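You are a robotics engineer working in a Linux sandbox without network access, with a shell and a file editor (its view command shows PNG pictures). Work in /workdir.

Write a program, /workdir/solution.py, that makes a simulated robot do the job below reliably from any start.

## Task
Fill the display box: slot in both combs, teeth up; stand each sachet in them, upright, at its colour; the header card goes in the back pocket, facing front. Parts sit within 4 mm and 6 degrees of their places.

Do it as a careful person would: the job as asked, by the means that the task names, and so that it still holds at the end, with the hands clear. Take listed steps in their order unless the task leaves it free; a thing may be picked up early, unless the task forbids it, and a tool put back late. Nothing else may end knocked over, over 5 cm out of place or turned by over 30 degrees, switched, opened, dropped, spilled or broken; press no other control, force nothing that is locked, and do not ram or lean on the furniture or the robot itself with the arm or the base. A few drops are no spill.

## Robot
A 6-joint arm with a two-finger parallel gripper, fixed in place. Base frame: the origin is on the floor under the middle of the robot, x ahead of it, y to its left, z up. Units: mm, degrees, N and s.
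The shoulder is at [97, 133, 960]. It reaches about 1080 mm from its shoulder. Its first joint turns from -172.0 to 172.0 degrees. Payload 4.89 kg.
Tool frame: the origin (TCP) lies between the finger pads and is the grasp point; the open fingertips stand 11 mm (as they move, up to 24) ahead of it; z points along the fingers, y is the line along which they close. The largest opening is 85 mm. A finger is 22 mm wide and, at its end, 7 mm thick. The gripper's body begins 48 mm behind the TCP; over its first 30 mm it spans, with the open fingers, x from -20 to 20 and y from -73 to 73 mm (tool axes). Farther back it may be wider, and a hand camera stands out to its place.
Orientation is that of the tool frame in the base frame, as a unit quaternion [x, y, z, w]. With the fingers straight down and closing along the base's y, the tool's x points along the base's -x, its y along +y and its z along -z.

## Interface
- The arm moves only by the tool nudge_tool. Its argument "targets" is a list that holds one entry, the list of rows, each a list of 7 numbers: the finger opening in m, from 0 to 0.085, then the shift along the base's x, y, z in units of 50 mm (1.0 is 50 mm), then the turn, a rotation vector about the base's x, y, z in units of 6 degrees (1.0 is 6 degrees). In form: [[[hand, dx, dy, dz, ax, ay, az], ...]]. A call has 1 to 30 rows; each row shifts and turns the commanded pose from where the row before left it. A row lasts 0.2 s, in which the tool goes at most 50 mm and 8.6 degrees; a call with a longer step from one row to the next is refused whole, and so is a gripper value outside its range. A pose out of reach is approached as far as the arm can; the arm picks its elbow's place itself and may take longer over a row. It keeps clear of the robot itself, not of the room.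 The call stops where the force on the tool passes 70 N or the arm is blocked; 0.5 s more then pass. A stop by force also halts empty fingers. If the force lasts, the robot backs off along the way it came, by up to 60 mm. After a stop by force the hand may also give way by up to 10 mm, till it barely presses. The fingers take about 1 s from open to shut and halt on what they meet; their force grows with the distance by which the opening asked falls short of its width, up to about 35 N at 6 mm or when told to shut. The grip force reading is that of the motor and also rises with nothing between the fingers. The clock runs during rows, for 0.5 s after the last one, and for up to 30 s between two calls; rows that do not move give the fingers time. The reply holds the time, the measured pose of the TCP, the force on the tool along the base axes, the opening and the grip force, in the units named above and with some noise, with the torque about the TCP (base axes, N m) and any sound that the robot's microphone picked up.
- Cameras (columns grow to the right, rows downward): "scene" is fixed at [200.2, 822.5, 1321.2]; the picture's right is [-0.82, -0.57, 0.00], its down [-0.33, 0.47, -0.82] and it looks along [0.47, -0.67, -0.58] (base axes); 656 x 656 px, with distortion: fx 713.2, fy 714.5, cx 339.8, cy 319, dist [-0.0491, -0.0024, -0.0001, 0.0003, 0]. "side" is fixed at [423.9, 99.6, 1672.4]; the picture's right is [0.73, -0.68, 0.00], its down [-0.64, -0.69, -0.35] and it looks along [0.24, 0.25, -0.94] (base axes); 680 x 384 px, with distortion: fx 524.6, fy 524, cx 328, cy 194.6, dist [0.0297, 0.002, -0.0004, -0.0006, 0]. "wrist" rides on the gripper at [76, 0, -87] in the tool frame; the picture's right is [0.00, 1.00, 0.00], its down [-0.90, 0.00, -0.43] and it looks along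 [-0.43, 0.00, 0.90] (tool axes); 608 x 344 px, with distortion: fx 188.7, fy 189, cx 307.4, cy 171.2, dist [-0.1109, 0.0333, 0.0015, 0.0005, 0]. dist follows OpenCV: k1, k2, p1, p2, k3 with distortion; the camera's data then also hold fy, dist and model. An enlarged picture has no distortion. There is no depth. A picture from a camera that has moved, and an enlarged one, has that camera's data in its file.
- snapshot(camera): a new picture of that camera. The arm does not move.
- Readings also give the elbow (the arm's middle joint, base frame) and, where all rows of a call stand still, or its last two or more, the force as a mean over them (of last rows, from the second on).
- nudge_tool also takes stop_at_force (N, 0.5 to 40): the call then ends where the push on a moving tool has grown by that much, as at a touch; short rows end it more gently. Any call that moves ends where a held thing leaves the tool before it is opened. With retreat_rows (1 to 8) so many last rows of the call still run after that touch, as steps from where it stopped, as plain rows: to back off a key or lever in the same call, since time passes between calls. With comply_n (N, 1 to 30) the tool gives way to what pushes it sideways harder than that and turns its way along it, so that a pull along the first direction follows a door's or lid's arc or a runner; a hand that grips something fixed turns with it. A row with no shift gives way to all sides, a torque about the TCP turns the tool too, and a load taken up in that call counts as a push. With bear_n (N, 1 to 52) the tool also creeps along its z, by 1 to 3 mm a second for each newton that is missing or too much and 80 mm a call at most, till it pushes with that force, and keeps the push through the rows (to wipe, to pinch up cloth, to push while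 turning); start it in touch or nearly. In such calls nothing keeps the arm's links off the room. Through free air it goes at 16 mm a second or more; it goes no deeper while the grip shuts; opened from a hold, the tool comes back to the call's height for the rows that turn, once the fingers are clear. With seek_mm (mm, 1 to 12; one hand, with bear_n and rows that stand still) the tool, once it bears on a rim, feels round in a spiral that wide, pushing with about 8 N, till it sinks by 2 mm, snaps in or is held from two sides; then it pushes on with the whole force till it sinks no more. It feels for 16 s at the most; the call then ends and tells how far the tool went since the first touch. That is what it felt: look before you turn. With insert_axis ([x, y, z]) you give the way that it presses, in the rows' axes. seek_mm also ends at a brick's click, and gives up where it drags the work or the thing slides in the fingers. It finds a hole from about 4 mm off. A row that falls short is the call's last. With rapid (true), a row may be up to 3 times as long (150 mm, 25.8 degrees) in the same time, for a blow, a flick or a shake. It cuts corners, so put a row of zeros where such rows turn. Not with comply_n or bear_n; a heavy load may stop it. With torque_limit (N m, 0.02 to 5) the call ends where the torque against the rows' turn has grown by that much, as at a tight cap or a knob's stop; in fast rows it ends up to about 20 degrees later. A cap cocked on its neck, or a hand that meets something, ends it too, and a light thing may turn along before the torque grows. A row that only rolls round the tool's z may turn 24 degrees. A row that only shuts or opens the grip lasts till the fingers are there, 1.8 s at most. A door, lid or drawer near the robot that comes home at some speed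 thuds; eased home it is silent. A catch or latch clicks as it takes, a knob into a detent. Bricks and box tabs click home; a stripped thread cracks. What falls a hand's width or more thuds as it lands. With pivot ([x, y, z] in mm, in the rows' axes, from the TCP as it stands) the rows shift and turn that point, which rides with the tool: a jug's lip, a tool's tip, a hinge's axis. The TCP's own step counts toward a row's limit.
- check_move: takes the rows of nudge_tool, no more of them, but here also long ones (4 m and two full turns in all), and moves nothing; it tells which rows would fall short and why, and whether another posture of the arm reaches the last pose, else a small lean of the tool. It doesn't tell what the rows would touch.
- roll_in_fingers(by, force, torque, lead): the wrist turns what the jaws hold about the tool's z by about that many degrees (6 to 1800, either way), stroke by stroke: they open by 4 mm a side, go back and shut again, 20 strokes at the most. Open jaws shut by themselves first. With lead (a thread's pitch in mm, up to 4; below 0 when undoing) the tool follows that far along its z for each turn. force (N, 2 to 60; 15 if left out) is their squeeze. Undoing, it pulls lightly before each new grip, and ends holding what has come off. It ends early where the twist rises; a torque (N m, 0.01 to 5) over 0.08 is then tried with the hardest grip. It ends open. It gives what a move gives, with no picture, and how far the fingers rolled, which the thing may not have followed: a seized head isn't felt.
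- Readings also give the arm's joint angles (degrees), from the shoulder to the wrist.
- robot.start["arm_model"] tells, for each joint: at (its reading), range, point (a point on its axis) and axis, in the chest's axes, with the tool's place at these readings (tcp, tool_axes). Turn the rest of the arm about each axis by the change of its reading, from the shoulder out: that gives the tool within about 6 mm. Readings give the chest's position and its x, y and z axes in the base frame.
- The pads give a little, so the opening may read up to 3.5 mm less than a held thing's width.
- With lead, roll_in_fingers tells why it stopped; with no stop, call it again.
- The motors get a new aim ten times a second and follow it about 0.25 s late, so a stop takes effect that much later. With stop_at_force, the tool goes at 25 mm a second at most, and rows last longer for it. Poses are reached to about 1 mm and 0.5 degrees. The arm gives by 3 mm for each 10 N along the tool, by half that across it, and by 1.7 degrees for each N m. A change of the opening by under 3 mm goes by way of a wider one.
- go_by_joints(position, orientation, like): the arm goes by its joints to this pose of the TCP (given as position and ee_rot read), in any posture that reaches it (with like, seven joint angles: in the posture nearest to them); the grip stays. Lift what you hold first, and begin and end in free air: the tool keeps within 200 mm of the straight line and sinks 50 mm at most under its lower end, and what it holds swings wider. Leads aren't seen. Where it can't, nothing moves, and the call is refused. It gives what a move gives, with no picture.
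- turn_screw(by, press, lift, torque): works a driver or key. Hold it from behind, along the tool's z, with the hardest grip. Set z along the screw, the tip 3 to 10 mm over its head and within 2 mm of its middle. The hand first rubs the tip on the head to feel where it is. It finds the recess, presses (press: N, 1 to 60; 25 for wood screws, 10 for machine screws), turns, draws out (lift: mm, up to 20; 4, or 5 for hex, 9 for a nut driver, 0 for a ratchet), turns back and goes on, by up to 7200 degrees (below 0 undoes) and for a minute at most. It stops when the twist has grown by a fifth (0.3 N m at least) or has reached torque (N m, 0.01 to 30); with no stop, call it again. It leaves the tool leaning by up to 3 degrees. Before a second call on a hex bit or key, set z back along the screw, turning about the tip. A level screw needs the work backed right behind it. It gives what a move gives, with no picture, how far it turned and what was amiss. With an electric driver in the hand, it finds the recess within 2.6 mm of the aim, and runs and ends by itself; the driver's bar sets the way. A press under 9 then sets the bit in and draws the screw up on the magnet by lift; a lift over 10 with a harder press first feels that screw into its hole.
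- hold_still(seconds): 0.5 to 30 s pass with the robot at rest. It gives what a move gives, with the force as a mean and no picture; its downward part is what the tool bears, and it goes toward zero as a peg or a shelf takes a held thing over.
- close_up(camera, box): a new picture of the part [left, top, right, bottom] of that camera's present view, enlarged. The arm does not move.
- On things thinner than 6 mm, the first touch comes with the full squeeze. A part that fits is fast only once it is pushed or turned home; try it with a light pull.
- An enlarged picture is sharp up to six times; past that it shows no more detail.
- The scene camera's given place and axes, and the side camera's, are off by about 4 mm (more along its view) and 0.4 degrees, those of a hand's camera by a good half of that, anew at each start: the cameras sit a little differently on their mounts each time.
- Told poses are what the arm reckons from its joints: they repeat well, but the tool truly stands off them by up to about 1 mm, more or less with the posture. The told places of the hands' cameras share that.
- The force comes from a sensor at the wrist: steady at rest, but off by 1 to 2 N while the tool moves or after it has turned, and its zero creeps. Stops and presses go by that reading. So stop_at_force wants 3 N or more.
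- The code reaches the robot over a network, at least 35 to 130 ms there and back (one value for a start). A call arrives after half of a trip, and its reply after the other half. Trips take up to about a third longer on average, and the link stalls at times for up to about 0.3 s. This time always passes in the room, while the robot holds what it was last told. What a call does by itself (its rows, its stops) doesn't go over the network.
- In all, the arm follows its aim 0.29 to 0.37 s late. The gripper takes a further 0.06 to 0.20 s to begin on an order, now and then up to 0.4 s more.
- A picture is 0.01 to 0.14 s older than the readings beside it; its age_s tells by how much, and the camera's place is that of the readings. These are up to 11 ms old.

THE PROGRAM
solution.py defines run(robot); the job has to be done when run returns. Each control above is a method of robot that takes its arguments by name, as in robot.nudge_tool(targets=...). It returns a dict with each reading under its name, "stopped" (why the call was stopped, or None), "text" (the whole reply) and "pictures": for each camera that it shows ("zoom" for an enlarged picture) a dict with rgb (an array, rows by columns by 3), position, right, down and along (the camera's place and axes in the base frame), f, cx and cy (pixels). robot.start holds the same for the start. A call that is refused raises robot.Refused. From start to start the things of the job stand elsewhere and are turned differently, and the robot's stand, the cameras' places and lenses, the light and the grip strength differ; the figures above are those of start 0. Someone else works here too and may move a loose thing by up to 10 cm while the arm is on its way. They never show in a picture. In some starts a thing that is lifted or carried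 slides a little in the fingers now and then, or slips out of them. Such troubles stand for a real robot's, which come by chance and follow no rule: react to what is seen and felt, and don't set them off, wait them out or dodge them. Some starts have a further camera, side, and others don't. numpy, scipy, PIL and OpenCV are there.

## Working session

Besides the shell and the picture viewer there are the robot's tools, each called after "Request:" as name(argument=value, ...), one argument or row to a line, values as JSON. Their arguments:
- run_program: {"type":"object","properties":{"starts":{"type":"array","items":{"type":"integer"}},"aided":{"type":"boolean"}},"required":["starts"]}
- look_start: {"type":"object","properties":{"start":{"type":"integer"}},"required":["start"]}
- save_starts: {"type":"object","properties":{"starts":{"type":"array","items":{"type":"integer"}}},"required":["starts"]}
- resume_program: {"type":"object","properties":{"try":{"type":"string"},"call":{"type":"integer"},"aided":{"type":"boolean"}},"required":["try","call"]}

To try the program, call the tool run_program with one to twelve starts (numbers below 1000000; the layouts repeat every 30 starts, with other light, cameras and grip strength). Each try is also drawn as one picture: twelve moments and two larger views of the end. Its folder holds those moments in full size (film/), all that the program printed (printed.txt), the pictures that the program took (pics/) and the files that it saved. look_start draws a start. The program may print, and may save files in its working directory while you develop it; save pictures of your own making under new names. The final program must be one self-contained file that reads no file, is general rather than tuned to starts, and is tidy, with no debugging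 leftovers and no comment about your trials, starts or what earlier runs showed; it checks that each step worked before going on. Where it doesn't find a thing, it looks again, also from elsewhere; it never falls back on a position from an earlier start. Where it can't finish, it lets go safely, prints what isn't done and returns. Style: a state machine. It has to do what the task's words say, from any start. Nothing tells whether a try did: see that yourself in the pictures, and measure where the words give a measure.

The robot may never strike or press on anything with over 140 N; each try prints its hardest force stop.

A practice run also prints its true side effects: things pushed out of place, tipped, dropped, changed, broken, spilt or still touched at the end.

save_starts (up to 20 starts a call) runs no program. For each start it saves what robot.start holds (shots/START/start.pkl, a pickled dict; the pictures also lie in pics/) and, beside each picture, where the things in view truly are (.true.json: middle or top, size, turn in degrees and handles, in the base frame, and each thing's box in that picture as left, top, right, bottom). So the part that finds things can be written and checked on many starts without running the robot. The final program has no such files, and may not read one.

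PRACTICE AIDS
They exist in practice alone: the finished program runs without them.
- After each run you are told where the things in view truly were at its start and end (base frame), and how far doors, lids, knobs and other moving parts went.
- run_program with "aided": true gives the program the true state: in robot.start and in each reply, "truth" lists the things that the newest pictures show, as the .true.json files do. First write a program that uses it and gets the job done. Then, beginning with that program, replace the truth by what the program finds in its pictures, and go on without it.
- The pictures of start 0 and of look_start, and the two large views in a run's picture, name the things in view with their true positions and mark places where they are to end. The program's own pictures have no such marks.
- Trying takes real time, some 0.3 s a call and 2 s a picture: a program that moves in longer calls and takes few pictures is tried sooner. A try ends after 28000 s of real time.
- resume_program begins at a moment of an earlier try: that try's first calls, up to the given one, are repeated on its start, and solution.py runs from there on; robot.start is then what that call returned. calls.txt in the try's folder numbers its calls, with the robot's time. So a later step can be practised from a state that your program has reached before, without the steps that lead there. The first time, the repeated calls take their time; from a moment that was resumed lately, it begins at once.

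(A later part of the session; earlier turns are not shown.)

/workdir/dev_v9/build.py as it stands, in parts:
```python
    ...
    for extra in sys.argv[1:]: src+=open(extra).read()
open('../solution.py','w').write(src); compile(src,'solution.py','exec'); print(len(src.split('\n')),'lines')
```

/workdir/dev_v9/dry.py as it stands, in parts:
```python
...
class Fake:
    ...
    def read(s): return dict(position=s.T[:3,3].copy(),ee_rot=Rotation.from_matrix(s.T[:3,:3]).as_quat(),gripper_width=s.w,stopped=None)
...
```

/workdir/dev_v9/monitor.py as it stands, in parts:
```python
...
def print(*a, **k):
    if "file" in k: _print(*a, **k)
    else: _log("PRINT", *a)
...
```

Request:
run_program(
  starts=[200,201,202,203,204,205,206,207,208,209,210,211],
  aided=false,
)

```text
start 200: the program ran to its end; ended at 490 s after 271 calls; force stops 0; side effects: none; picture: runs/036_start200/film.png
truly, at the start (base frame, mm): display box middle [862.0, 337.0, 748.0], turned -46.0 degrees; card comb middle [758.0, 235.0, 745.0], turned -40.0 degrees; card comb middle [781.0, 263.0, 745.0], turned -40.0 degrees; mint sachet middle [883.0, 154.0, 764.0], turned 54.0 degrees; mint sachet middle [612.0, 432.0, 764.0], turned 61.0 degrees; mint sachet middle [958.0, 99.0, 764.0], turned 54.0 degrees; chamomile sachet middle [666.0, 403.0, 764.0], turned 61.0 degrees; chamomile sachet middle [933.0, 117.0, 764.0], turned 54.0 degrees; chamomile sachet middle [585.0, 447.0, 764.0], turned 61.0 degrees; hibiscus sachet middle [908.0, 136.0, 764.0], turned 54.0 degrees; hibiscus sachet middle [639.0, 417.0, 764.0], turned 61.0 degrees; hibiscus sachet middle [693.0, 388.0, 764.0], turned 61.0 degrees; header card middle [691.0, 551.0, 791.0], turned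 -36.0 degrees
truly, at the end (base frame, mm): display box middle [859.0, 343.0, 748.0], turned -46.0 degrees; card comb middle [878.0, 361.0, 745.0], turned -46.0 degrees; card comb middle [834.0, 319.0, 745.0], turned -45.0 degrees; mint sachet middle [811.0, 387.0, 776.0], turned 44.0 degrees; mint sachet middle [826.0, 372.0, 776.0], turned 44.0 degrees; mint sachet middle [796.0, 402.0, 776.0], turned 44.0 degrees; chamomile sachet middle [871.0, 325.0, 776.0], turned 44.0 degrees; chamomile sachet middle [856.0, 340.0, 776.0], turned 44.0 degrees; chamomile sachet middle [840.0, 356.0, 776.0], turned 44.0 degrees; hibiscus sachet middle [915.0, 279.0, 776.0], turned 44.0 degrees; hibiscus sachet middle [901.0, 295.0, 776.0], turned 44.0 degrees; hibiscus sachet middle [886.0, 310.0, 776.0], turned 44.0 degrees; header card middle [902.0, 387.0, 791.0], turned -46.0 degrees; comb rack middle [770.0, 250.0, 728.0], turned 50.0 degrees; sachet rack middle [922.0, 125.0, 734.0], turned -36.0 degrees; crimping iron plug middle [1170.0, 315.0, 764.0], turned -135.0 degrees
The display box is filled.

start 201: the program ran to its end; ended at 508 s after 297 calls; force stops 0; side effects: none; picture: runs/036_start201/film.png
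truly, at the start (base frame, mm): display box middle [841.0, 364.0, 748.0], turned -47.0 degrees; card comb middle [690.0, 299.0, 745.0], turned -56.0 degrees; card comb middle [720.0, 319.0, 745.0], turned -56.0 degrees; mint sachet middle [865.0, 178.0, 764.0], turned 57.0 degrees; mint sachet middle [602.0, 546.0, 764.0], turned 30.0 degrees; mint sachet middle [943.0, 127.0, 764.0], turned 57.0 degrees; chamomile sachet middle [633.0, 492.0, 764.0], turned 30.0 degrees; chamomile sachet middle [917.0, 144.0, 764.0], turned 57.0 degrees; chamomile sachet middle [587.0, 572.0, 764.0], turned 30.0 degrees; hibiscus sachet middle [891.0, 161.0, 764.0], turned 57.0 degrees; hibiscus sachet middle [618.0, 519.0, 764.0], turned 30.0 degrees; hibiscus sachet middle [649.0, 465.0, 764.0], turned 30.0 degrees; header card middle [742.0, 549.0, 791.0], turned -35.0 degrees; sachet rack middle [618.0, 519.0, 734.0], turned -60.0 degrees
truly, at the end (base frame, mm): display box middle [837.0, 368.0, 748.0], turned -47.0 degrees; card comb middle [812.0, 344.0, 745.0], turned -47.0 degrees; card comb middle [856.0, 386.0, 745.0], turned -47.0 degrees; mint sachet middle [804.0, 397.0, 776.0], turned 43.0 degrees; mint sachet middle [775.0, 429.0, 776.0], turned 43.0 degrees; mint sachet middle [789.0, 412.0, 776.0], turned 43.0 degrees; chamomile sachet middle [849.0, 350.0, 776.0], turned 43.0 degrees; chamomile sachet middle [833.0, 365.0, 776.0], turned 43.0 degrees; chamomile sachet middle [818.0, 381.0, 776.0], turned 43.0 degrees; hibiscus sachet middle [893.0, 303.0, 776.0], turned 43.0 degrees; hibiscus sachet middle [879.0, 319.0, 776.0], turned 43.0 degrees; hibiscus sachet middle [864.0, 335.0, 776.0], turned 43.0 degrees; header card middle [881.0, 410.0, 791.0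], turned -47.0 degrees; sachet rack middle [904.0, 152.0, 734.0], turned -33.0 degrees; comb rack middle [705.0, 309.0, 728.0], turned 34.0 degrees; crimping iron plug middle [1135.0, 350.0, 764.0], turned -135.0 degrees
truly, parts that move: crimping iron jaw turns from 16 (shut) to 0 (open) degrees: 16 at the start, 16 to 16 on the way, 16 at the end
lift: the green sachet is not between the fingers
The display box is filled.

start 202: the program ran to its end; ended at 498 s after 276 calls; force stops 0; side effects: none; picture: runs/036_start202/film.png
truly, at the start (base frame, mm): display box middle [829.0, 400.0, 748.0], turned -45.0 degrees; card comb middle [712.0, 287.0, 745.0], turned -62.0 degrees; card comb middle [744.0, 304.0, 745.0], turned -62.0 degrees; mint sachet middle [913.0, 244.0, 764.0], turned 64.0 degrees; mint sachet middle [571.0, 468.0, 764.0], turned 34.0 degrees; mint sachet middle [997.0, 203.0, 764.0], turned 64.0 degrees; chamomile sachet middle [606.0, 417.0, 764.0], turned 34.0 degrees; chamomile sachet middle [969.0, 217.0, 764.0], turned 64.0 degrees; chamomile sachet middle [554.0, 494.0, 764.0], turned 34.0 degrees; hibiscus sachet middle [941.0, 230.0, 764.0], turned 64.0 degrees; hibiscus sachet middle [589.0, 443.0, 764.0], turned 34.0 degrees; hibiscus sachet middle [623.0, 391.0, 764.0], turned 34.0 degrees; header card middle [679.0, 554.0, 791.0], turned -38.0 degrees
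truly, at the end (base frame, mm): display box middle [825.0, 403.0, 748.0], turned -45.0 degrees; card comb middle [800.0, 379.0, 745.0], turned -45.0 degrees; card comb middle [843.0, 422.0, 745.0], turned -45.0 degrees; mint sachet middle [792.0, 432.0, 776.0], turned 45.0 degrees; mint sachet middle [762.0, 463.0, 776.0], turned 45.0 degrees; mint sachet middle [775.0, 446.0, 776.0], turned 45.0 degrees; chamomile sachet middle [836.0, 385.0, 776.0], turned 45.0 degrees; chamomile sachet middle [821.0, 401.0, 776.0], turned 45.0 degrees; chamomile sachet middle [807.0, 416.0, 776.0], turned 45.0 degrees; hibiscus sachet middle [882.0, 340.0, 776.0], turned 45.0 degrees; hibiscus sachet middle [868.0, 355.0, 776.0], turned 45.0 degrees; hibiscus sachet middle [852.0, 370.0, 776.0], turned 45.0 degrees; header card middle [868.0, 447.0, 791.0], turned -46.0 degrees; sachet rack middle [956.0, 223.0, 734.0], turned -28.0 degrees; comb rack middle [728.0, 295.0, 728.0], turned 28.0 degrees; crimping iron cord middle [914.0, 575.0, 729.0]
The display box is filled.

start 203: the program ran to its end; ended at 491 s after 291 calls; force stops 0; side effects: none; picture: runs/036_start203/film.png
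truly, at the start (base frame, mm): display box middle [820.0, 322.0, 748.0], turned -48.0 degrees; card comb middle [674.0, 259.0, 745.0], turned -40.0 degrees; card comb middle [698.0, 287.0, 745.0], turned -40.0 degrees; mint sachet middle [886.0, 188.0, 764.0], turned 48.0 degrees; mint sachet middle [524.0, 465.0, 764.0], turned 40.0 degrees; mint sachet middle [956.0, 126.0, 764.0], turned 48.0 degrees; chamomile sachet middle [564.0, 418.0, 764.0], turned 40.0 degrees; chamomile sachet middle [933.0, 146.0, 764.0], turned 48.0 degrees; chamomile sachet middle [504.0, 489.0, 764.0], turned 40.0 degrees; hibiscus sachet middle [909.0, 167.0, 764.0], turned 48.0 degrees; hibiscus sachet middle [544.0, 442.0, 764.0], turned 40.0 degrees; hibiscus sachet middle [584.0, 394.0, 764.0], turned 40.0 degrees; header card middle [649.0, 528.0, 791.0], turned -26.0 degrees; sachet rack middle [544.0, 442.0, 734.0], turned -50.0 degrees; card rack middle [648.0, 527.0, 733.0], turned 64.0 degrees; comb rack middle [686.0, 273.0, 728.0], turned 50.0 degrees
truly, at the end (base frame, mm): display box middle [815.0, 328.0, 748.0], turned -48.0 degrees; card comb middle [790.0, 305.0, 745.0], turned -48.0 degrees; card comb middle [835.0, 345.0, 745.0], turned -48.0 degrees; mint sachet middle [755.0, 388.0, 776.0], turned 42.0 degrees; mint sachet middle [769.0, 373.0, 776.0], turned 42.0 degrees; mint sachet middle [783.0, 357.0, 776.0], turned 42.0 degrees; chamomile sachet middle [812.0, 325.0, 776.0], turned 42.0 degrees; chamomile sachet middle [827.0, 310.0, 776.0], turned 42.0 degrees; chamomile sachet middle [799.0, 342.0, 776.0], turned 42.0 degrees; hibiscus sachet middle [870.0, 262.0, 776.0], turned 42.0 degrees; hibiscus sachet middle [856.0, 278.0, 776.0], turned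 42.0 degrees; hibiscus sachet middle [841.0, 293.0, 776.0], turned 42.0 degrees; header card middle [861.0, 370.0, 791.0], turned -48.0 degrees; sachet rack middle [922.0, 156.0, 734.0], turned -42.0 degrees; comb rack middle [686.0, 273.0, 728.0], turned 50.0 degrees; crimping iron plug middle [1099.0, 315.0, 764.0], turned -135.0 degrees
truly, parts that move: crimping iron jaw turns from 16 (shut) to 0 (open) degrees: 16 at the start, 16 to 16 on the way, 16 at the end
lift: the yellow sachet is not between the fingers
The display box is filled.

start 204: the program ran to its end; ended at 464 s after 268 calls; force stops 0; side effects: none; picture: runs/036_start204/film.png
truly, at the start (base frame, mm): display box middle [790.0, 412.0, 748.0], turned -45.0 degrees; card comb middle [688.0, 322.0, 745.0], turned -43.0 degrees; card comb middle [712.0, 348.0, 745.0], turned -43.0 degrees; mint sachet middle [837.0, 226.0, 764.0], turned 14.0 degrees; mint sachet middle [568.0, 567.0, 764.0], turned 25.0 degrees; mint sachet middle [859.0, 135.0, 764.0], turned 14.0 degrees; chamomile sachet middle [594.0, 511.0, 764.0], turned 25.0 degrees; chamomile sachet middle [852.0, 166.0, 764.0], turned 14.0 degrees; chamomile sachet middle [555.0, 595.0, 764.0], turned 25.0 degrees; hibiscus sachet middle [844.0, 196.0, 764.0], turned 14.0 degrees; hibiscus sachet middle [581.0, 539.0, 764.0], turned 25.0 degrees; hibiscus sachet middle [607.0, 483.0, 764.0], turned 25.0 degrees; header card middle [676.0, 616.0, 791.0], turned -38.0 degrees
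truly, at the end (base frame, mm): display box middle [785.0, 415.0, 748.0], turned -44.0 degrees; card comb middle [804.0, 434.0, 745.0], turned -44.0 degrees; card comb middle [761.0, 391.0, 745.0], turned -44.0 degrees; mint sachet middle [752.0, 444.0, 776.0], turned 45.0 degrees; mint sachet middle [736.0, 459.0, 776.0], turned 45.0 degrees; mint sachet middle [721.0, 474.0, 776.0], turned 45.0 degrees; chamomile sachet middle [797.0, 398.0, 776.0], turned 45.0 degrees; chamomile sachet middle [767.0, 429.0, 776.0], turned 45.0 degrees; chamomile sachet middle [782.0, 414.0, 776.0], turned 45.0 degrees; hibiscus sachet middle [828.0, 367.0, 776.0], turned 45.0 degrees; hibiscus sachet middle [843.0, 353.0, 776.0], turned 45.0 degrees; hibiscus sachet middle [813.0, 383.0, 776.0], turned 45.0 degrees; header card middle [829.0, 461.0, 791.0], turned -45.0 degrees; comb rack middle [701.0, 336.0, 728.0], turned 47.0 degrees; sachet rack middle [848.0, 180.0, 734.0], turned -77.0 degrees; crimping iron plug middle [1099.0, 386.0, 764.0], turned -135.0 degrees
truly, parts that move: crimping iron switch slides from 0 (shut) to 7 (open) mm: 7 at the start, 7 to 7 on the way, 7 at the end
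The display box is filled.

start 205: the program ran to its end; ended at 467 s after 270 calls; force stops 0; side effects: none; picture: runs/036_start205/film.png
truly, at the start (base frame, mm): display box middle [736.0, 438.0, 748.0], turned -44.0 degrees; card comb middle [690.0, 277.0, 745.0], turned -36.0 degrees; card comb middle [711.0, 306.0, 745.0], turned -36.0 degrees; mint sachet middle [851.0, 329.0, 764.0], turned 30.0 degrees; mint sachet middle [491.0, 572.0, 764.0], turned 36.0 degrees; mint sachet middle [897.0, 248.0, 764.0], turned 30.0 degrees; chamomile sachet middle [527.0, 521.0, 764.0], turned 36.0 degrees; chamomile sachet middle [882.0, 275.0, 764.0], turned 30.0 degrees; chamomile sachet middle [473.0, 597.0, 764.0], turned 36.0 degrees; hibiscus sachet middle [866.0, 302.0, 764.0], turned 30.0 degrees; hibiscus sachet middle [509.0, 547.0, 764.0], turned 36.0 degrees; hibiscus sachet middle [545.0, 496.0, 764.0], turned 36.0 degrees; header card middle [652.0, 645.0, 791.0], turned -53.0 degrees; sachet rack middle [509.0, 547.0, 734.0], turned -54.0 degrees
truly, at the end (base frame, mm): display box middle [732.0, 443.0, 748.0], turned -44.0 degrees; card comb middle [709.0, 418.0, 745.0], turned -44.0 degrees; card comb middle [751.0, 462.0, 745.0], turned -44.0 degrees; mint sachet middle [698.0, 471.0, 776.0], turned 46.0 degrees; mint sachet middle [668.0, 501.0, 776.0], turned 46.0 degrees; mint sachet middle [683.0, 485.0, 776.0], turned 46.0 degrees; chamomile sachet middle [730.0, 441.0, 776.0], turned 46.0 degrees; chamomile sachet middle [746.0, 425.0, 776.0], turned 46.0 degrees; chamomile sachet middle [714.0, 455.0, 776.0], turned 46.0 degrees; hibiscus sachet middle [775.0, 395.0, 776.0], turned 46.0 degrees;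 hibiscus sachet middle [790.0, 380.0, 776.0], turned 46.0 degrees; hibiscus sachet middle [761.0, 410.0, 776.0], turned 46.0 degrees; header card middle [775.0, 489.0, 791.0], turned -44.0 degrees; comb rack middle [701.0, 292.0, 728.0], turned 54.0 degrees; sachet rack middle [875.0, 287.0, 734.0], turned -60.0 degrees; crimping iron plug middle [1064.0, 421.0, 764.0], turned -135.0 degrees
truly, parts that move: crimping iron jaw turns from 16 (shut) to 0 (open) degrees: 16 at the start, 16 to 16 on the way, 16 at the end
The display box is filled.

start 206: the program ran to its end; ended at 314 s after 179 calls; force stops 0; side effects: none; picture: runs/036_start206/film.png
truly, at the start (base frame, mm): display box middle [756.0, 370.0, 748.0], turned -37.0 degrees; card comb middle [704.0, 211.0, 745.0], turned -42.0 degrees; card comb middle [729.0, 237.0, 745.0], turned -42.0 degrees; mint sachet middle [865.0, 256.0, 764.0], turned 30.0 degrees; mint sachet middle [530.0, 515.0, 764.0], turned 32.0 degrees; mint sachet middle [911.0, 176.0, 764.0], turned 30.0 degrees; chamomile sachet middle [563.0, 462.0, 764.0], turned 32.0 degrees; chamomile sachet middle [896.0, 203.0, 764.0], turned 30.0 degrees; chamomile sachet middle [514.0, 541.0, 764.0], turned 32.0 degrees; hibiscus sachet middle [880.0, 229.0, 764.0], turned 30.0 degrees; hibiscus sachet middle [546.0, 489.0, 764.0], turned 32.0 degrees; hibiscus sachet middle [579.0, 436.0, 764.0], turned 32.0 degrees; header card middle [644.0, 564.0, 791.0], turned -59.0 degrees
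truly, at the end (base frame, mm): display box middle [751.0, 373.0, 748.0], turned -37.0 degrees; card comb middle [748.0, 362.0, 747.0], turned -39.0 degrees; card comb middle [767.0, 393.0, 745.0], turned -37.0 degrees; mint sachet middle [865.0, 256.0, 764.0], turned 30.0 degrees; mint sachet middle [530.0, 515.0, 764.0], turned 32.0 degrees; mint sachet middle [911.0, 176.0, 764.0], turned 30.0 degrees; chamomile sachet middle [563.0, 462.0, 764.0], turned 32.0 degrees; chamomile sachet middle [896.0, 203.0, 764.0], turned 30.0 degrees; chamomile sachet middle [514.0, 541.0, 764.0], turned 32.0 degrees; hibiscus sachet middle [880.0, 229.0, 764.0], turned 30.0 degrees; hibiscus sachet middle [546.0, 489.0, 764.0], turned 32.0 degrees; hibiscus sachet middle [579.0, 436.0, 764.0], turned 32.0 degrees; header card middle [787.0, 422.0, 791.0], turned -37.0 degrees; sachet rack middle [888.0, 216.0, 734.0], turned -60.0 degrees; comb rack middle [715.0, 223.0, 728.0], turned 47.0 degrees; crimping iron plug middle [1064.0, 350.0, 764.0], turned -135.0 degrees
carry: the comb is not between the fingers
the comb slid in the fingers
Not done: front comb, green sachet in slot 1, green sachet in slot 2, green sachet in slot 3, yellow sachet in slot 4, yellow sachet in slot 5, yellow sachet in slot 6, red sachet in slot 7, red sachet in slot 8, red sachet in slot 9

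start 207: the program ran to its end; ended at 445 s after 270 calls; force stops 0; side effects: none; picture: runs/036_start207/film.png
truly, at the start (base frame, mm): display box middle [699.0, 384.0, 748.0], turned -43.0 degrees; card comb middle [536.0, 302.0, 745.0], turned -46.0 degrees; card comb middle [562.0, 327.0, 745.0], turned -46.0 degrees; mint sachet middle [812.0, 267.0, 764.0], turned 68.0 degrees; mint sachet middle [454.0, 541.0, 764.0], turned 41.0 degrees; mint sachet middle [899.0, 232.0, 764.0], turned 68.0 degrees; chamomile sachet middle [494.0, 494.0, 764.0], turned 41.0 degrees; chamomile sachet middle [870.0, 244.0, 764.0], turned 68.0 degrees; chamomile sachet middle [434.0, 564.0, 764.0], turned 41.0 degrees; hibiscus sachet middle [841.0, 255.0, 764.0], turned 68.0 degrees; hibiscus sachet middle [474.0, 517.0, 764.0], turned 41.0 degrees; hibiscus sachet middle [515.0, 470.0, 764.0], turned 41.0 degrees; header card middle [542.0, 604.0, 791.0], turned -52.0 degrees; comb rack middle [549.0, 314.0, 728.0], turned 44.0 degrees; sachet rack middle [856.0, 250.0, 734.0], turned -22.0 degrees; sachet rack middle [474.0, 517.0, 734.0], turned -49.0 degrees
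truly, at the end (base frame, mm): display box middle [695.0, 389.0, 748.0], turned -43.0 degrees; card comb middle [714.0, 408.0, 745.0], turned -43.0 degrees; card comb middle [672.0, 364.0, 745.0], turned -43.0 degrees; mint sachet middle [645.0, 430.0, 776.0], turned 47.0 degrees; mint sachet middle [630.0, 445.0, 776.0], turned 47.0 degrees; mint sachet middle [661.0, 416.0, 776.0], turned 47.0 degrees; chamomile sachet middle [692.0, 386.0, 776.0], turned 47.0 degrees; chamomile sachet middle [709.0, 372.0, 776.0], turned 47.0 degrees; chamomile sachet middle [677.0, 401.0, 776.0], turned 47.0 degrees; hibiscus sachet middle [756.0, 327.0, 776.0], turned 47.0 degrees; hibiscus sachet middle [740.0, 342.0, 776.0], turned 47.0 degrees; hibiscus sachet middle [724.0, 356.0, 776.0], turned 47.0 degrees; header card middle [737.0, 434.0, 791.0], turned -43.0 degrees; sachet rack middle [857.0, 249.0, 734.0], turned -22.0 degrees; comb rack middle [549.0, 314.0, 728.0], turned 44.0 degrees; crimping iron plug middle [993.0, 350.0, 764.0], turned -135.0 degrees
truly, parts that move: crimping iron jaw turns from 16 (shut) to 0 (open) degrees: 16 at the start, 16 to 16 on the way, 16 at the end
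The display box is filled.

start 208: the program ran to its end; ended at 485 s after 292 calls; force stops 0; side effects: none; picture: runs/036_start208/film.png
truly, at the start (base frame, mm): display box middle [749.0, 454.0, 748.0], turned -43.0 degrees; card comb middle [646.0, 353.0, 745.0], turned -51.0 degrees; card comb middle [674.0, 376.0, 745.0], turned -51.0 degrees; mint sachet middle [860.0, 329.0, 764.0], turned 67.0 degrees; mint sachet middle [520.0, 609.0, 764.0], turned 41.0 degrees; mint sachet middle [945.0, 292.0, 764.0], turned 67.0 degrees; chamomile sachet middle [561.0, 562.0, 764.0], turned 41.0 degrees; chamomile sachet middle [916.0, 305.0, 764.0], turned 67.0 degrees; chamomile sachet middle [499.0, 632.0, 764.0], turned 41.0 degrees; hibiscus sachet middle [888.0, 317.0, 764.0], turned 67.0 degrees; hibiscus sachet middle [540.0, 586.0, 764.0], turned 41.0 degrees; hibiscus sachet middle [581.0, 539.0, 764.0], turned 41.0 degrees; header card middle [628.0, 668.0, 791.0], turned -46.0 degrees; comb rack middle [660.0, 364.0, 728.0], turned 39.0 degrees
truly, at the end (base frame, mm): display box middle [745.0, 457.0, 748.0], turned -43.0 degrees; card comb middle [763.0, 476.0, 745.0], turned -43.0 degrees; card comb middle [722.0, 432.0, 745.0], turned -43.0 degrees; mint sachet middle [695.0, 498.0, 776.0], turned 47.0 degrees; mint sachet middle [711.0, 484.0, 776.0], turned 47.0 degrees; mint sachet middle [678.0, 512.0, 776.0], turned 47.0 degrees; chamomile sachet middle [743.0, 454.0, 776.0], turned 47.0 degrees; chamomile sachet middle [727.0, 469.0, 776.0], turned 47.0 degrees; chamomile sachet middle [758.0, 440.0, 776.0], turned 47.0 degrees; hibiscus sachet middle [805.0, 396.0, 776.0], turned 47.0 degrees; hibiscus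 sachet middle [789.0, 410.0, 776.0], turned 47.0 degrees; hibiscus sachet middle [774.0, 425.0, 776.0], turned 47.0 degrees; header card middle [786.0, 502.0, 791.0], turned -44.0 degrees; sachet rack middle [904.0, 310.0, 734.0], turned -24.0 degrees; comb rack middle [660.0, 364.0, 728.0], turned 39.0 degrees; crimping iron plug middle [1064.0, 421.0, 764.0], turned -135.0 degrees
truly, parts that move: crimping iron jaw turns from 16 (shut) to 0 (open) degrees: 16 at the start, 16 to 16 on the way, 16 at the end
the green sachet slid in the fingers
put_back: stopped in row 3: the held thing left the tool; the commanded pose is now the measured one
The display box is filled.

start 209: the program ran to its end; ended at 506 s after 291 calls; force stops 0; side effects: none; picture: runs/036_start209/film.png
truly, at the start (base frame, mm): display box middle [692.0, 389.0, 748.0], turned -46.0 degrees; card comb middle [639.0, 225.0, 745.0], turned -43.0 degrees; card comb middle [663.0, 251.0, 745.0], turned -43.0 degrees; mint sachet middle [829.0, 317.0, 764.0], turned 37.0 degrees; mint sachet middle [428.0, 510.0, 764.0], turned 63.0 degrees; mint sachet middle [885.0, 243.0, 764.0], turned 37.0 degrees; chamomile sachet middle [484.0, 482.0, 764.0], turned 63.0 degrees; chamomile sachet middle [866.0, 268.0, 764.0], turned 37.0 degrees; chamomile sachet middle [401.0, 524.0, 764.0], turned 63.0 degrees; hibiscus sachet middle [847.0, 293.0, 764.0], turned 37.0 degrees; hibiscus sachet middle [456.0, 496.0, 764.0], turned 63.0 degrees; hibiscus sachet middle [511.0, 468.0, 764.0], turned 63.0 degrees; header card middle [564.0, 573.0, 791.0], turned -60.0 degrees; comb rack middle [651.0, 238.0, 728.0], turned 47.0 degrees; sachet rack middle [456.0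, 496.0, 734.0], turned -27.0 degrees
truly, at the end (base frame, mm): display box middle [688.0, 393.0, 748.0], turned -45.0 degrees; card comb middle [706.0, 412.0, 745.0], turned -45.0 degrees; card comb middle [664.0, 369.0, 745.0], turned -45.0 degrees; mint sachet middle [654.0, 422.0, 776.0], turned 45.0 degrees; mint sachet middle [624.0, 452.0, 776.0], turned 45.0 degrees; mint sachet middle [639.0, 437.0, 776.0], turned 45.0 degrees; chamomile sachet middle [684.0, 391.0, 776.0], turned 45.0 degrees; chamomile sachet middle [699.0, 375.0, 776.0], turned 45.0 degrees; chamomile sachet middle [671.0, 406.0, 776.0], turned 45.0 degrees; hibiscus sachet middle [745.0, 330.0, 776.0], turned 45.0 degrees; hibiscus sachet middle [729.0, 344.0, 776.0], turned 45.0 degrees; hibiscus sachet middle [715.0, 360.0, 776.0], turned 45.0 degrees; header card middle [732.0, 437.0, 791.0], turned -45.0 degrees; sachet rack middle [857.0, 280.0, 734.0], turned -53.0 degrees; comb rack middle [651.0, 238.0, 728.0], turned 47.0 degrees; crimping iron plug middle [993.0, 350.0, 764.0], turned -135.0 degrees
truly, parts that move: crimping iron jaw turns from 16 (shut) to 0 (open) degrees: 16 at the start, 16 to 16 on the way, 16 at the end
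lift: the comb is not between the fingers
The display box is filled.

start 210: the program ran to its end; ended at 462 s after 274 calls; force stops 0; side effects: none; picture: runs/036_start210/film.png
truly, at the start (base frame, mm): display box middle [722.0, 360.0, 748.0], turned -44.0 degrees; card comb middle [620.0, 260.0, 745.0], turned -46.0 degrees; card comb middle [646.0, 286.0, 745.0], turned -46.0 degrees; mint sachet middle [792.0, 175.0, 764.0], turned 46.0 degrees; mint sachet middle [507.0, 503.0, 764.0], turned 31.0 degrees; mint sachet middle [859.0, 110.0, 764.0], turned 46.0 degrees; chamomile sachet middle [539.0, 449.0, 764.0], turned 31.0 degrees; chamomile sachet middle [837.0, 132.0, 764.0], turned 46.0 degrees; chamomile sachet middle [491.0, 529.0, 764.0], turned 31.0 degrees; hibiscus sachet middle [815.0, 153.0, 764.0], turned 46.0 degrees; hibiscus sachet middle [523.0, 476.0, 764.0], turned 31.0 degrees; hibiscus sachet middle [555.0, 423.0, 764.0], turned 31.0 degrees; header card middle [599.0, 570.0, 791.0], turned -60.0 degrees; comb rack middle [633.0, 273.0, 728.0], turned 44.0 degrees; sachet rack middle [523.0, 476.0, 734.0], turned -59.0 degrees
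truly, at the end (base frame, mm): display box middle [718.0, 364.0, 748.0], turned -44.0 degrees; card comb middle [694.0, 340.0, 745.0], turned -44.0 degrees; card comb middle [736.0, 383.0, 745.0], turned -44.0 degrees; mint sachet middle [653.0, 422.0, 776.0], turned 46.0 degrees; mint sachet middle [684.0, 392.0, 776.0], turned 46.0 degrees; mint sachet middle [668.0, 406.0, 776.0], turned 46.0 degrees; chamomile sachet middle [715.0, 362.0, 776.0], turned 46.0 degrees; chamomile sachet middle [699.0, 376.0, 776.0], turned 46.0 degrees; chamomile sachet middle [731.0, 347.0, 776.0], turned 46.0 degrees; hibiscus sachet middle [777.0, 302.0, 776.0], turned 46.0 degrees; hibiscus sachet middle [761.0, 317.0, 776.0], turned 46.0 degrees; hibiscus sachet middle [746.0, 332.0, 776.0], turned 46.0 degrees; header card middle [760.0, 408.0, 791.0], turned -44.0 degrees; comb rack middle [633.0, 273.0, 728.0], turned 45.0 degrees; sachet rack middle [826.0, 142.0, 734.0], turned -44.0 degrees; crimping iron plug middle [1064.0, 350.0, 764.0], turned -135.0 degrees
The display box is filled.

start 211: the program ran to its end; ended at 528 s after 299 calls; force stops 0; side effects: none; picture: runs/036_start211/film.png
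truly, at the start (base frame, mm): display box middle [833.0, 386.0, 748.0], turned -47.0 degrees; card comb middle [701.0, 252.0, 745.0], turned -44.0 degrees; card comb middle [726.0, 278.0, 745.0], turned -44.0 degrees; mint sachet middle [841.0, 158.0, 764.0], turned 51.0 degrees; mint sachet middle [570.0, 445.0, 764.0], turned 43.0 degrees; mint sachet middle [913.0, 99.0, 764.0], turned 51.0 degrees; chamomile sachet middle [612.0, 399.0, 764.0], turned 43.0 degrees; chamomile sachet middle [889.0, 119.0, 764.0], turned 51.0 degrees; chamomile sachet middle [549.0, 467.0, 764.0], turned 43.0 degrees; hibiscus sachet middle [865.0, 138.0, 764.0], turned 51.0 degrees; hibiscus sachet middle [591.0, 422.0, 764.0], turned 43.0 degrees; hibiscus sachet middle [634.0, 377.0, 764.0], turned 43.0 degrees; header card middle [641.0, 526.0, 791.0], turned -63.0 degrees; comb rack middle [714.0, 265.0, 728.0], turned 46.0 degrees; sachet rack middle [591.0, 422.0, 734.0], turned -47.0 degrees; sachet rack middle [877.0, 128.0, 734.0], turned -39.0 degrees
truly, at the end (base frame, mm): display box middle [829.0, 392.0, 748.0], turned -47.0 degrees; card comb middle [847.0, 410.0, 745.0], turned -47.0 degrees; card comb middle [803.0, 369.0, 745.0], turned -47.0 degrees; mint sachet middle [796.0, 421.0, 776.0], turned 43.0 degrees; mint sachet middle [781.0, 438.0, 776.0], turned 43.0 degrees; mint sachet middle [766.0, 452.0, 776.0], turned 43.0 degrees; chamomile sachet middle [811.0, 407.0, 776.0], turned 43.0 degrees; chamomile sachet middle [824.0, 390.0, 776.0], turned 43.0 degrees; chamomile sachet middle [840.0, 375.0, 776.0], turned 43.0 degrees; hibiscus sachet middle [884.0, 327.0, 776.0], turned 43.0 degrees; hibiscus sachet middle [869.0, 342.0, 776.0],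 turned 43.0 degrees; hibiscus sachet middle [854.0, 358.0, 776.0], turned 43.0 degrees; header card middle [873.0, 434.0, 791.0], turned -47.0 degrees; comb rack middle [714.0, 265.0, 728.0], turned 46.0 degrees; sachet rack middle [877.0, 128.0, 734.0], turned -39.0 degrees; crimping iron plug middle [1135.0, 350.0, 764.0], turned -135.0 degrees
the yellow sachet caught on the way in
the yellow sachet caught on the way in
the yellow sachet caught on the way in
the yellow sachet caught on the way in
the yellow sachet caught on the way in
The display box is filled.
```

View /workdir/runs/036_start206/film.png

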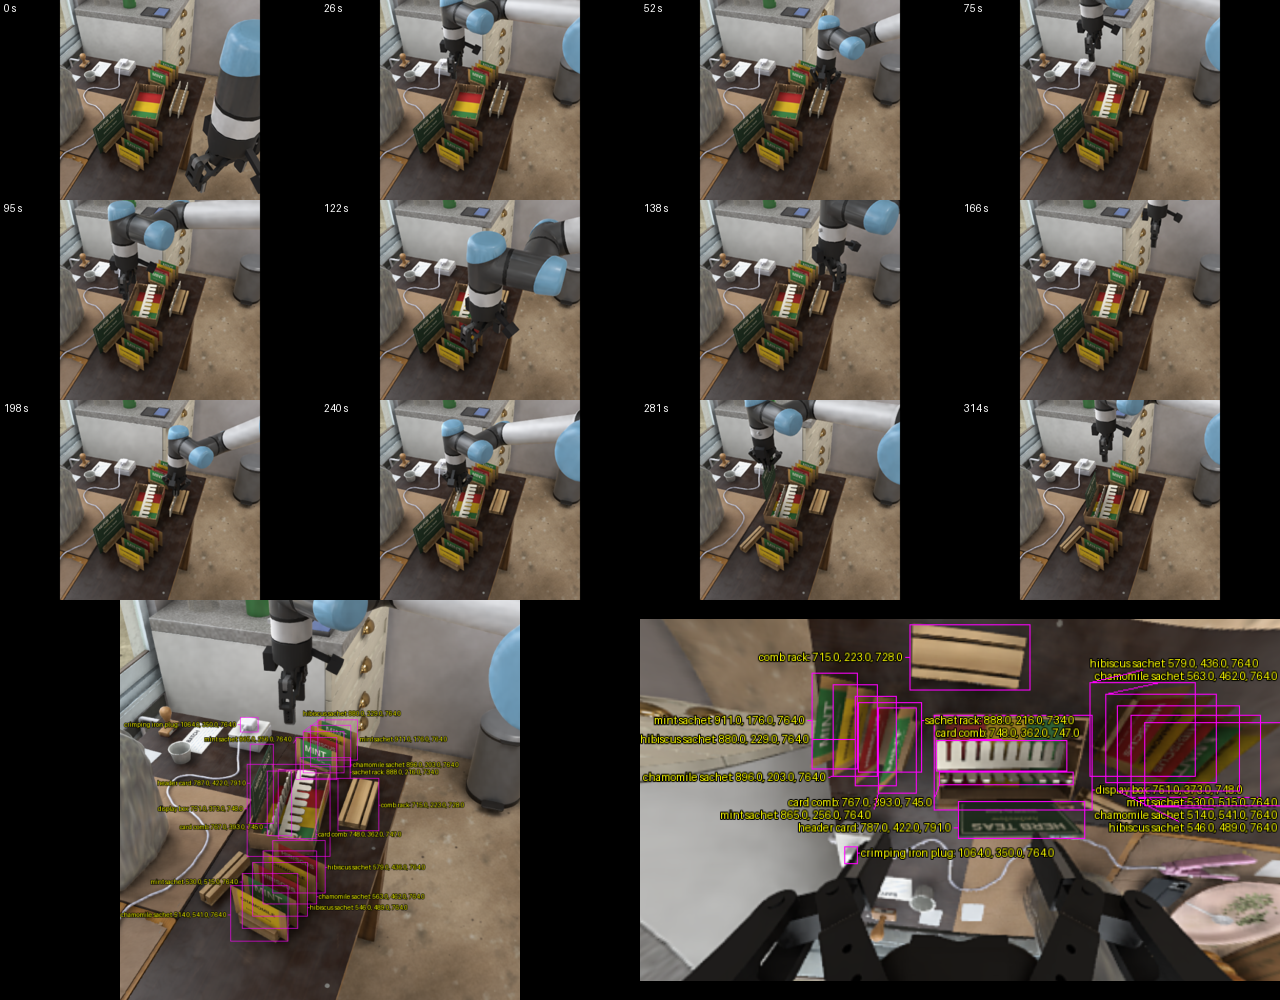

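```bash
cd /workdir/runs/036_start206; ls | head; sed -n 1,3p calls.txt | cut -c1-250; awk 'NR>=52 && NR<=135' calls.txt | cut -c1-170
```

```text
calls.txt
film
film.png
pics
printed.txt
solution.py
1 4.7 s nudge_tool
2 4.8 s close_up
3 11.9 s nudge_tool
52 100.8 s nudge_tool
53 100.9 s close_up
54 104.0 s nudge_tool
55 104.1 s close_up
56 106.1 s nudge_tool
57 106.2 s close_up
58 108.6 s nudge_tool
59 108.7 s close_up
60 110.7 s nudge_tool
61 110.8 s close_up
62 121.8 s nudge_tool
63 121.9 s close_up
64 124.3 s nudge_tool
65 124.4 s close_up
66 127.2 s nudge_tool
67 127.3 s close_up
68 130.3 s nudge_tool
69 130.4 s close_up
70 135.8 s nudge_tool
71 135.9 s close_up
72 137.9 s nudge_tool
73 137.9 s close_up
74 140.4 s nudge_tool
75 140.4 s close_up
76 142.4 s nudge_tool
77 142.5 s close_up
78 147.4 s nudge_tool
79 147.5 s close_up
80 149.9 s nudge_tool
81 150.0 s close_up
82 153.0 s nudge_tool
83 153.1 s close_up
84 156.1 s nudge_tool
85 156.2 s close_up
86 161.2 s nudge_tool
87 161.3 s close_up
88 163.3 s nudge_tool
89 163.4 s close_up
90 165.8 s nudge_tool
91 165.9 s close_up
92 167.7 s nudge_tool
93 167.8 s close_up
94 172.4 s nudge_tool
95 172.5 s close_up
96 174.9 s nudge_tool
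97 175.0 s close_up
98 177.9 s nudge_tool
99 178.0 s close_up
100 180.8 s nudge_tool
101 180.9 s close_up
102 188.3 s nudge_tool
103 188.4 s close_up
104 189.8 s nudge_tool
105 192.2 s nudge_tool
106 194.0 s nudge_tool
107 195.5 s nudge_tool
108 195.6 s close_up
109 198.5 s nudge_tool
110 200.1 s nudge_tool
111 201.6 s nudge_tool
112 203.6 s nudge_tool
113 208.0 s nudge_tool
114 208.1 s close_up
115 210.0 s nudge_tool
116 210.1 s close_up
117 211.9 s nudge_tool
118 212.0 s close_up
119 214.4 s nudge_tool
120 214.5 s close_up
121 216.5 s nudge_tool
122 216.6 s close_up
123 218.6 s nudge_tool
124 218.7 s close_up
125 220.5 s nudge_tool
126 220.6 s close_up
127 226.5 s nudge_tool
128 226.6 s close_up
129 228.0 s nudge_tool
130 230.3 s nudge_tool
131 232.5 s nudge_tool
132 233.9 s nudge_tool
133 234.0 s close_up
134 235.2 s nudge_tool
135 235.3 s close_up
```

```bash
cd /workdir/runs; python3 - <<'E'
import glob,re,collections,os
seen={}
for d in sorted(glob.glob('*_start*')):
    src=open(d+'/solution.py').read() if os.path.exists(d+'/solution.py') else ''
    if 'INJECT' in src or 'inject' in src: continue
    run,st=d.split('_start')
    if int(run)<14: continue
    txt=open(d+'/printed.txt').read()
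    ev=[l.strip()[:70] for l in txt.split('\n') if re.search('between the fingers|left the tool|slid in|Not done|no room',l)]
    if ev: seen.setdefault(int(st),[]).append((run,ev))
    else: seen.setdefault(int(st),[])
print(len(seen),'starts;',sum(1 for v in seen.values() if v),'with events')
for st,v in sorted(seen.items()):
    if v:
        run,ev=v[-1]
        print(st,run,' | '.join(e.replace('is not between the fingers','GONE').replace('slid in the fingers','SLID').replace('the ','').replace('stopped in row','row').replace('; commanded pose is now measured one','') for e in ev)[:210])
E
ls /workdir/dev/x_*; head -30 /workdir/dev/x_drop.py
```

```text
121 starts; 7 with events
101 019 Not done: yellow sachet in slot 6, header card
104 019 lift: green sachet GONE | lift: green sachet GONE | Not done: back comb
201 036 lift: green sachet GONE
203 036 lift: yellow sachet GONE
206 036 carry: comb GONE | comb SLID | Not done: front comb, green sachet in slot 1, green sachet in slot 2, 
208 036 green sachet SLID | put_back: row 3: held thing left tool; commande
209 036 lift: comb GONE
/workdir/dev/x_card.py
/workdir/dev/x_draw.py
/workdir/dev/x_drop.py
/workdir/dev/x_flat.py
/workdir/dev/x_lean.py
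/workdir/dev/x_lift.py
/workdir/dev/x_lift2.py
/workdir/dev/x_quick.py

# ---- experiment: let sachets fall on their way
DROP_AT = (0, 2, 4, 6, 8)
_dropped, _carries, _armed = set(), [0], [None]
_carry0 = Job.carry
def _carry(self):
    if self.part.shape is SACHET and self.place not in _dropped:
        _dropped.add(self.place); _carries[0] += 1
        if _carries[0] - 1 in DROP_AT:
            _armed[0] = np.random.default_rng(int(abs(self.box.pose[0, 3]) * 1000) + _carries[0]).uniform(0.0, 0.85)
    return _carry0(self)
_carry.__name__ = "carry"; Job.carry = _carry
_get0 = _Robot.__getattr__
def _get(s, name):
    call = _get0(s, name)
    def wrapped_call(**k):
        if name == "nudge_tool" and _armed[0] is not None:
            rows = np.array(k["targets"][0]); at = int(_armed[0] * len(rows)); _armed[0] = None
            rows[at:, 0] = 0.010; _log("PRINT dropped at row", at, "of", len(rows))
            call(targets=[rows[:at + 3].tolist()])
            out = dict(call(targets=[[[0.0] + [0.0] * 6] * 3])); out["stopped"] = "the held thing left the tool"
            seen = {}
            for cam in ("scene", "wrist"):
                for t in s.r.snapshot(camera=cam)["truth"]:
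                    if t["name"].endswith(" sachet") and (t.get("tilt", 9) > 6 or min(abs(t["centre"][2] - 764), abs(t["centre"][2] - 776)) > 1): seen[tuple(t["centre"])] = t
            for t in seen.values(): _log("FALLEN", {k: v for k, v in t.items() if k != "box"})
            return out
        return call(**k)
    return wrapped_call
_Robot.__getattr__ = _get
```

```bash
cd /workdir/dev; cat p1_geometry.py p2_shapes.py
```

```text
"""Fill the display box with its two combs, the sachets and the header card.

Things are found by colour, then measured by fitting their known shapes to the edges in the
hand camera's pictures. Lengths are in mm and angles in degrees; poses are 4 x 4 matrices.
"""
import itertools
from collections import Counter
from dataclasses import dataclass, replace
from functools import cache, cached_property

import cv2
import numpy as np
from scipy.ndimage import gaussian_filter, gaussian_filter1d, map_coordinates, maximum_filter1d
from scipy.optimize import least_squares
from scipy.spatial.transform import Rotation

# ---------------------------------------------------------------- poses

X, Y, Z = np.eye(3)


def pose(x=0.0, y=0.0, z=0.0, rx=0.0, ry=0.0, rz=0.0):
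    """A shift and a turn given as a rotation vector."""
    matrix = np.eye(4)
    matrix[:3, :3] = cv2.Rodrigues(np.radians([rx, ry, rz]))[0]
    matrix[:3, 3] = x, y, z
    return matrix


def twist(matrix):
    """The six numbers from which pose() makes this matrix."""
    return np.r_[matrix[:3, 3], Rotation.from_matrix(matrix[:3, :3]).as_rotvec(degrees=True)]


def inverse(matrix):
    return np.linalg.inv(matrix)


def transform(matrix, points):
    return np.asarray(points, float) @ matrix[:3, :3].T + matrix[:3, 3]


def shifted(matrix, shift):
    """The pose moved by a vector of the base frame."""
    return pose(*shift) @ matrix


def turned(matrix, pivot, turn):
    """The pose turned about a point by a rotation vector, both of the base frame."""
    return pose(*pivot, *turn) @ pose(*-pivot) @ matrix


def heading(matrix):
    return np.degrees(np.arctan2(matrix[1, 0], matrix[0, 0]))


def wrapped(angle, period=360.0):
    return (angle + period / 2) % period - period / 2


def norm(vector):
    return float(np.linalg.norm(vector))


def grid(xs, ys, zs):
    return np.stack(np.meshgrid(xs, ys, zs, indexing="ij"), axis=-1).reshape(-1, 3).astype(float)


# ---------------------------------------------------------------- shapes of the things
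# Each shape has its origin in the middle of its foot, x along its long side and z up.
# The box's y points to its back; the card's print faces -y.

BOX_HALF_X, BOX_HALF_Y, WALL, RIM, BACK_RIM, FLOOR = 107.0, 67.0, 3.0, 45.0, 57.0, 4.0
INNER_Y = (-64.0, 56.0)
MIDDLE_Y = sum(INNER_Y) / 2
GUIDES_Y = (MIDDLE_Y + 30.0, MIDDLE_Y - 30.0)
POCKET_Y = 61.5
STRIPE, STRIPE_HALF_Y = 63.5, 56.8
PITCH, SLOT, SPINE, SLOTS = 21.4, 6.4, 12.0, 9
COMB_SIZE = (207.0, 4.0, 42.0)
SACHET_SIZE = (115.0, 5.0, 80.0)
CARD_SIZE = (150.0, 3.0, 135.0)
LABEL_HALF, LABEL_FOOT = 43.0, 24.0
RACK_FLOOR, RACK_TOP = 4.0, 28.0
COLOURS = ("green", "yellow", "red")


class Shape:
    """A hull to keep clear of, blocks that hide, and points on the edges that show in a picture."""

    def __init__(self, size, play=0.0):
        self.size = np.array(size, float)
        self.play = play            # how far it may lean out of its believed place
        self.hull = np.array([[self.size * (-0.5, -0.5, 0), self.size * (0.5, 0.5, 1)]])
        self.blocks = np.zeros((0, 2, 3))
        self.points, self.tangents, self.lighter = (np.zeros((0, 3)) for _ in range(3))

    def add_block(self, xs, ys, zs):
        block = np.sort(np.array([xs, ys, zs], float), axis=1).T
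        self.blocks = np.concatenate([self.blocks, block[None]])

    def add_edge(self, start, end, lighter=(0, 0, 0), spacing=5.0):
        """lighter points along the face on the edge's lighter side, where that is known."""
        start, end = np.array(start, float), np.array(end, float)
        count = max(1, round(norm(end - start) / spacing))
        steps = (np.arange(count)[:, None] + 0.5) / count
        self.points = np.r_[self.points, start + steps * (end - start)]
        self.tangents = np.r_[self.tangents, np.tile((end - start) / norm(end - start), (count, 1))]
        self.lighter = np.r_[self.lighter, np.tile(lighter, (count, 1))]

    def add_top(self, xs, ys, z, spacing=5.0):
        """The outline of a light face that looks up."""
        (x0, x1), (y0, y1) = sorted(xs), sorted(ys)
        self.add_edge((x0, y0, z), (x1, y0, z), Y, spacing)
        self.add_edge((x0, y1, z), (x1, y1, z), -Y, spacing)
        self.add_edge((x0, y0, z), (x0, y1, z), X, spacing)
        self.add_edge((x1, y0, z), (x1, y1, z), -X, spacing)

    def skin(self, spacing=10.0):
        """Points on the faces of the blocks."""
        clouds = []
        for low, high in self.blocks:
            points = grid(*(np.linspace(a, b, int((b - a) / spacing) + 2) for a, b in zip(low, high)))
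            clouds.append(points[np.any((points == low) | (points == high), axis=1)])
        return np.concatenate(clouds)


def box_shape():
    shape = Shape((2 * BOX_HALF_X, 2 * BOX_HALF_Y, BACK_RIM))
    outer, inner, back = BOX_HALF_X, BOX_HALF_X - WALL, BOX_HALF_Y - WALL
    shape.add_block((-outer, outer), (-BOX_HALF_Y, INNER_Y[0]), (0, RIM))
    shape.add_block((-outer, outer), (INNER_Y[1], INNER_Y[1] + WALL), (0, RIM))
    shape.add_block((-outer, outer), (back, BOX_HALF_Y), (0, BACK_RIM))
    shape.hull = np.array([[(-outer, -BOX_HALF_Y, 0), (outer, back, RIM)], shape.blocks[-1]])
    shape.add_top((-outer, outer), (back, BOX_HALF_Y), BACK_RIM)
    shape.add_edge((-outer, -BOX_HALF_Y, RIM), (outer, -BOX_HALF_Y, RIM), Y)
    for side in (-1, 1):
        shape.add_block((side * inner, side * outer), (-BOX_HALF_Y, back), (0, RIM))
        shape.add_edge((side * outer, -BOX_HALF_Y, RIM), (side * outer, back, RIM), -side * X, 2.5)
        gaps = [INNER_Y[0], GUIDES_Y[1] - 9, GUIDES_Y[1] + 9, GUIDES_Y[0] - 9, GUIDES_Y[0] + 9, INNER_Y[1]]
        for y0, y1 in zip(gaps[::2], gaps[1::2]):
            shape.add_edge((side * inner, y0, RIM), (side * inner, y1, RIM), side * X, 2.5)
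        for guide, way in itertools.product(GUIDES_Y, (-1, 1)):
            rib_x, rib_y = (side * (inner - 8), side * inner), guide + way * 8.5
            shape.add_block(rib_x, (guide + way * 4.0, rib_y), (0, RIM))
            shape.add_edge((rib_x[0], rib_y, RIM), (rib_x[1], rib_y, RIM), -way * Y, 2.5)
        for x in (side * 0.5 * STRIPE, side * 1.5 * STRIPE):
            shape.add_edge((x, MIDDLE_Y - STRIPE_HALF_Y, FLOOR), (x, MIDDLE_Y + STRIPE_HALF_Y, FLOOR))
        y = MIDDLE_Y + side * STRIPE_HALF_Y
        shape.add_edge((-1.5 * STRIPE, y, FLOOR), (1.5 * STRIPE, y, FLOOR))
    return shape


def comb_shape():
    shape = Shape(COMB_SIZE)
    half_x, half_y, top = shape.size / (2, 2, 1)
    bevel_x, shoulder = 3.0, top - 5.0
    shape.add_block((-half_x, half_x), (-half_y, half_y), (0, SPINE))
    for middle in (np.arange(SLOTS + 1) - SLOTS / 2) * PITCH:
        x0, x1 = np.clip(middle + np.array([-1, 1]) * (PITCH - SLOT) / 2, -half_x, half_x)
        shape.add_block((x0, x1), (-half_y, half_y), (0, shoulder))
        shape.add_block((x0 + bevel_x, x1 - bevel_x), (-half_y, half_y), (0, top))
        shape.add_top((x0 + bevel_x, x1 - bevel_x), (-half_y, half_y), top, 2.5)
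        for x, way in ((x0, 1), (x1, -1)):
            shape.add_edge((x, -half_y, shoulder), (x, half_y, shoulder), (way * bevel_x, 0, 5.0), 2.0)
            for y in (-half_y, half_y):
                shape.add_edge((x, y, SPINE), (x, y, shoulder), spacing=12.0)
    for middle in (np.arange(SLOTS) - (SLOTS - 1) / 2) * PITCH:
        shape.add_top((middle - SLOT / 2, middle + SLOT / 2), (-half_y, half_y), SPINE, 4.0)
    return shape


def sachet_shape(hidden):
    """hidden is how much of it a rack covers."""
    shape = Shape(SACHET_SIZE, play=2.5)
    half_x, _, top = shape.size / (2, 2, 1)
    shape.add_block((1 - half_x, half_x - 1), (-0.2, 0.2), (1, top - 1))
    shape.add_block((-38, 38), (-2, 2), (10, top - 10))
    for half, z in ((half_x, 0.0), (LABEL_HALF, LABEL_FOOT), (half_x, top)):
        if z >= hidden:
            shape.add_edge((-half, 0, z), (half, 0, z), spacing=4.0)
    for side in (-1, 1):
        shape.add_edge((side * half_x, 0, hidden), (side * half_x, 0, top), spacing=4.0)
        for y in (-1.0, 1.0):
            shape.add_edge((side * LABEL_HALF, y, max(hidden, LABEL_FOOT)), (side * LABEL_HALF, y, top), spacing=4.0)
    return shape


def card_shape():
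    shape = Shape(CARD_SIZE)
    half_x, half_y, top = shape.size / (2, 2, 1)
    shape.add_block((-half_x, half_x), (-half_y, half_y), (0, top))
    for y in (-half_y, half_y):
        shape.add_edge((-half_x, y, top), (half_x, y, top), spacing=4.0)
        for x in (-half_x, half_x):
            shape.add_edge((x, y, RACK_TOP), (x, y, top), spacing=4.0)
    return shape


def rack_shape(size):
    """A part's share of its rack, from the floor of its slot up."""
    shape = Shape(size)
    shape.blocks = shape.hull
    return shape


def hand_shape(opening):
    """The gripper in the tool frame: its body, then each finger from the tip back."""
    shape = Shape((40, 146, 100))
    half, rise = opening / 2, 13.0 * (opening / 85.0) ** 2.5
    shape.add_block((-20, 20), (-73, 73), (-100, -48))
    for side in (-1, 1):
        shape.add_block((-11, 11), (side * half, side * (half + 7.5)), (-14 - rise, 24 - rise))
        shape.add_block((-11, 11), (side * half, side * (half + 14)), (-14 - rise, 18 - rise))
        shape.add_block((-18, 18), (side * 0.8 * half, side * (half + 30)), (-35 - rise, -13 - rise))
        shape.add_block((-20, 20), (side * 0.4 * half, side * (0.6 * half + 46)), (-55 - rise, -30 - rise))
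    return shape


def wrist_shape():
    """What stands behind the fingers: knuckles, body, camera and the arm's last link."""
    shape = Shape((150, 146, 290))
    shape.add_block((-14, 14), (-33, 33), (-24, -17))
    shape.add_block((-14, 14), (-52, 52), (-40, -26))
    shape.add_block((-20, 20), (-73, 73), (-78, -42))
    shape.add_block((-45, 45), (-45, 45), (-290, -78))
    shape.add_block((-57, 100), (-20, 20), (-115, -75))
    return shape


BOX, COMB, CARD = box_shape(), comb_shape(), card_shape()
SACHET, LOOSE_SACHET = sachet_shape(RACK_TOP), sachet_shape(0.0)


class Body:
    """A thing and where it is believed to be. It rides along with its holder, if it has one."""

    def __init__(self, name, shape, local, colour=None, holder=None):
        self.name, self.shape, self.colour = name, shape, colour
        self.holder, self.local = holder, local

    @property
    def pose(self):
        return self.local if self.holder is None else self.holder.pose @ self.local

    @pose.setter
    def pose(self, matrix):
        self.local = matrix if self.holder is None else inverse(self.holder.pose) @ matrix

    def attach(self, holder):
        matrix, self.holder = self.pose, holder
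        self.pose = matrix

    def corners(self):
        half_x, half_y, height = self.shape.size / (2, 2, 1)
        return transform(self.pose, grid((-half_x, half_x), (-half_y, half_y), (0, height)))

    def distances(self, points):
        """From each of the points to the thing's hull."""
        local = transform(inverse(self.pose), points)
        return np.min([np.linalg.norm(local - np.clip(local, low, high), axis=1) for low, high in self.shape.hull], axis=0)

    def distance(self, points):
        return self.distances(points).min()


def misplacement(part, target):
    """The distance of the part's middle from where the target pose has it, and the angle between them."""
    middle = pose(z=part.shape.size[2] / 2)
    error = twist(inverse(target @ middle) @ part.pose @ middle)
    return norm(error[:3]), norm(error[3:])
```

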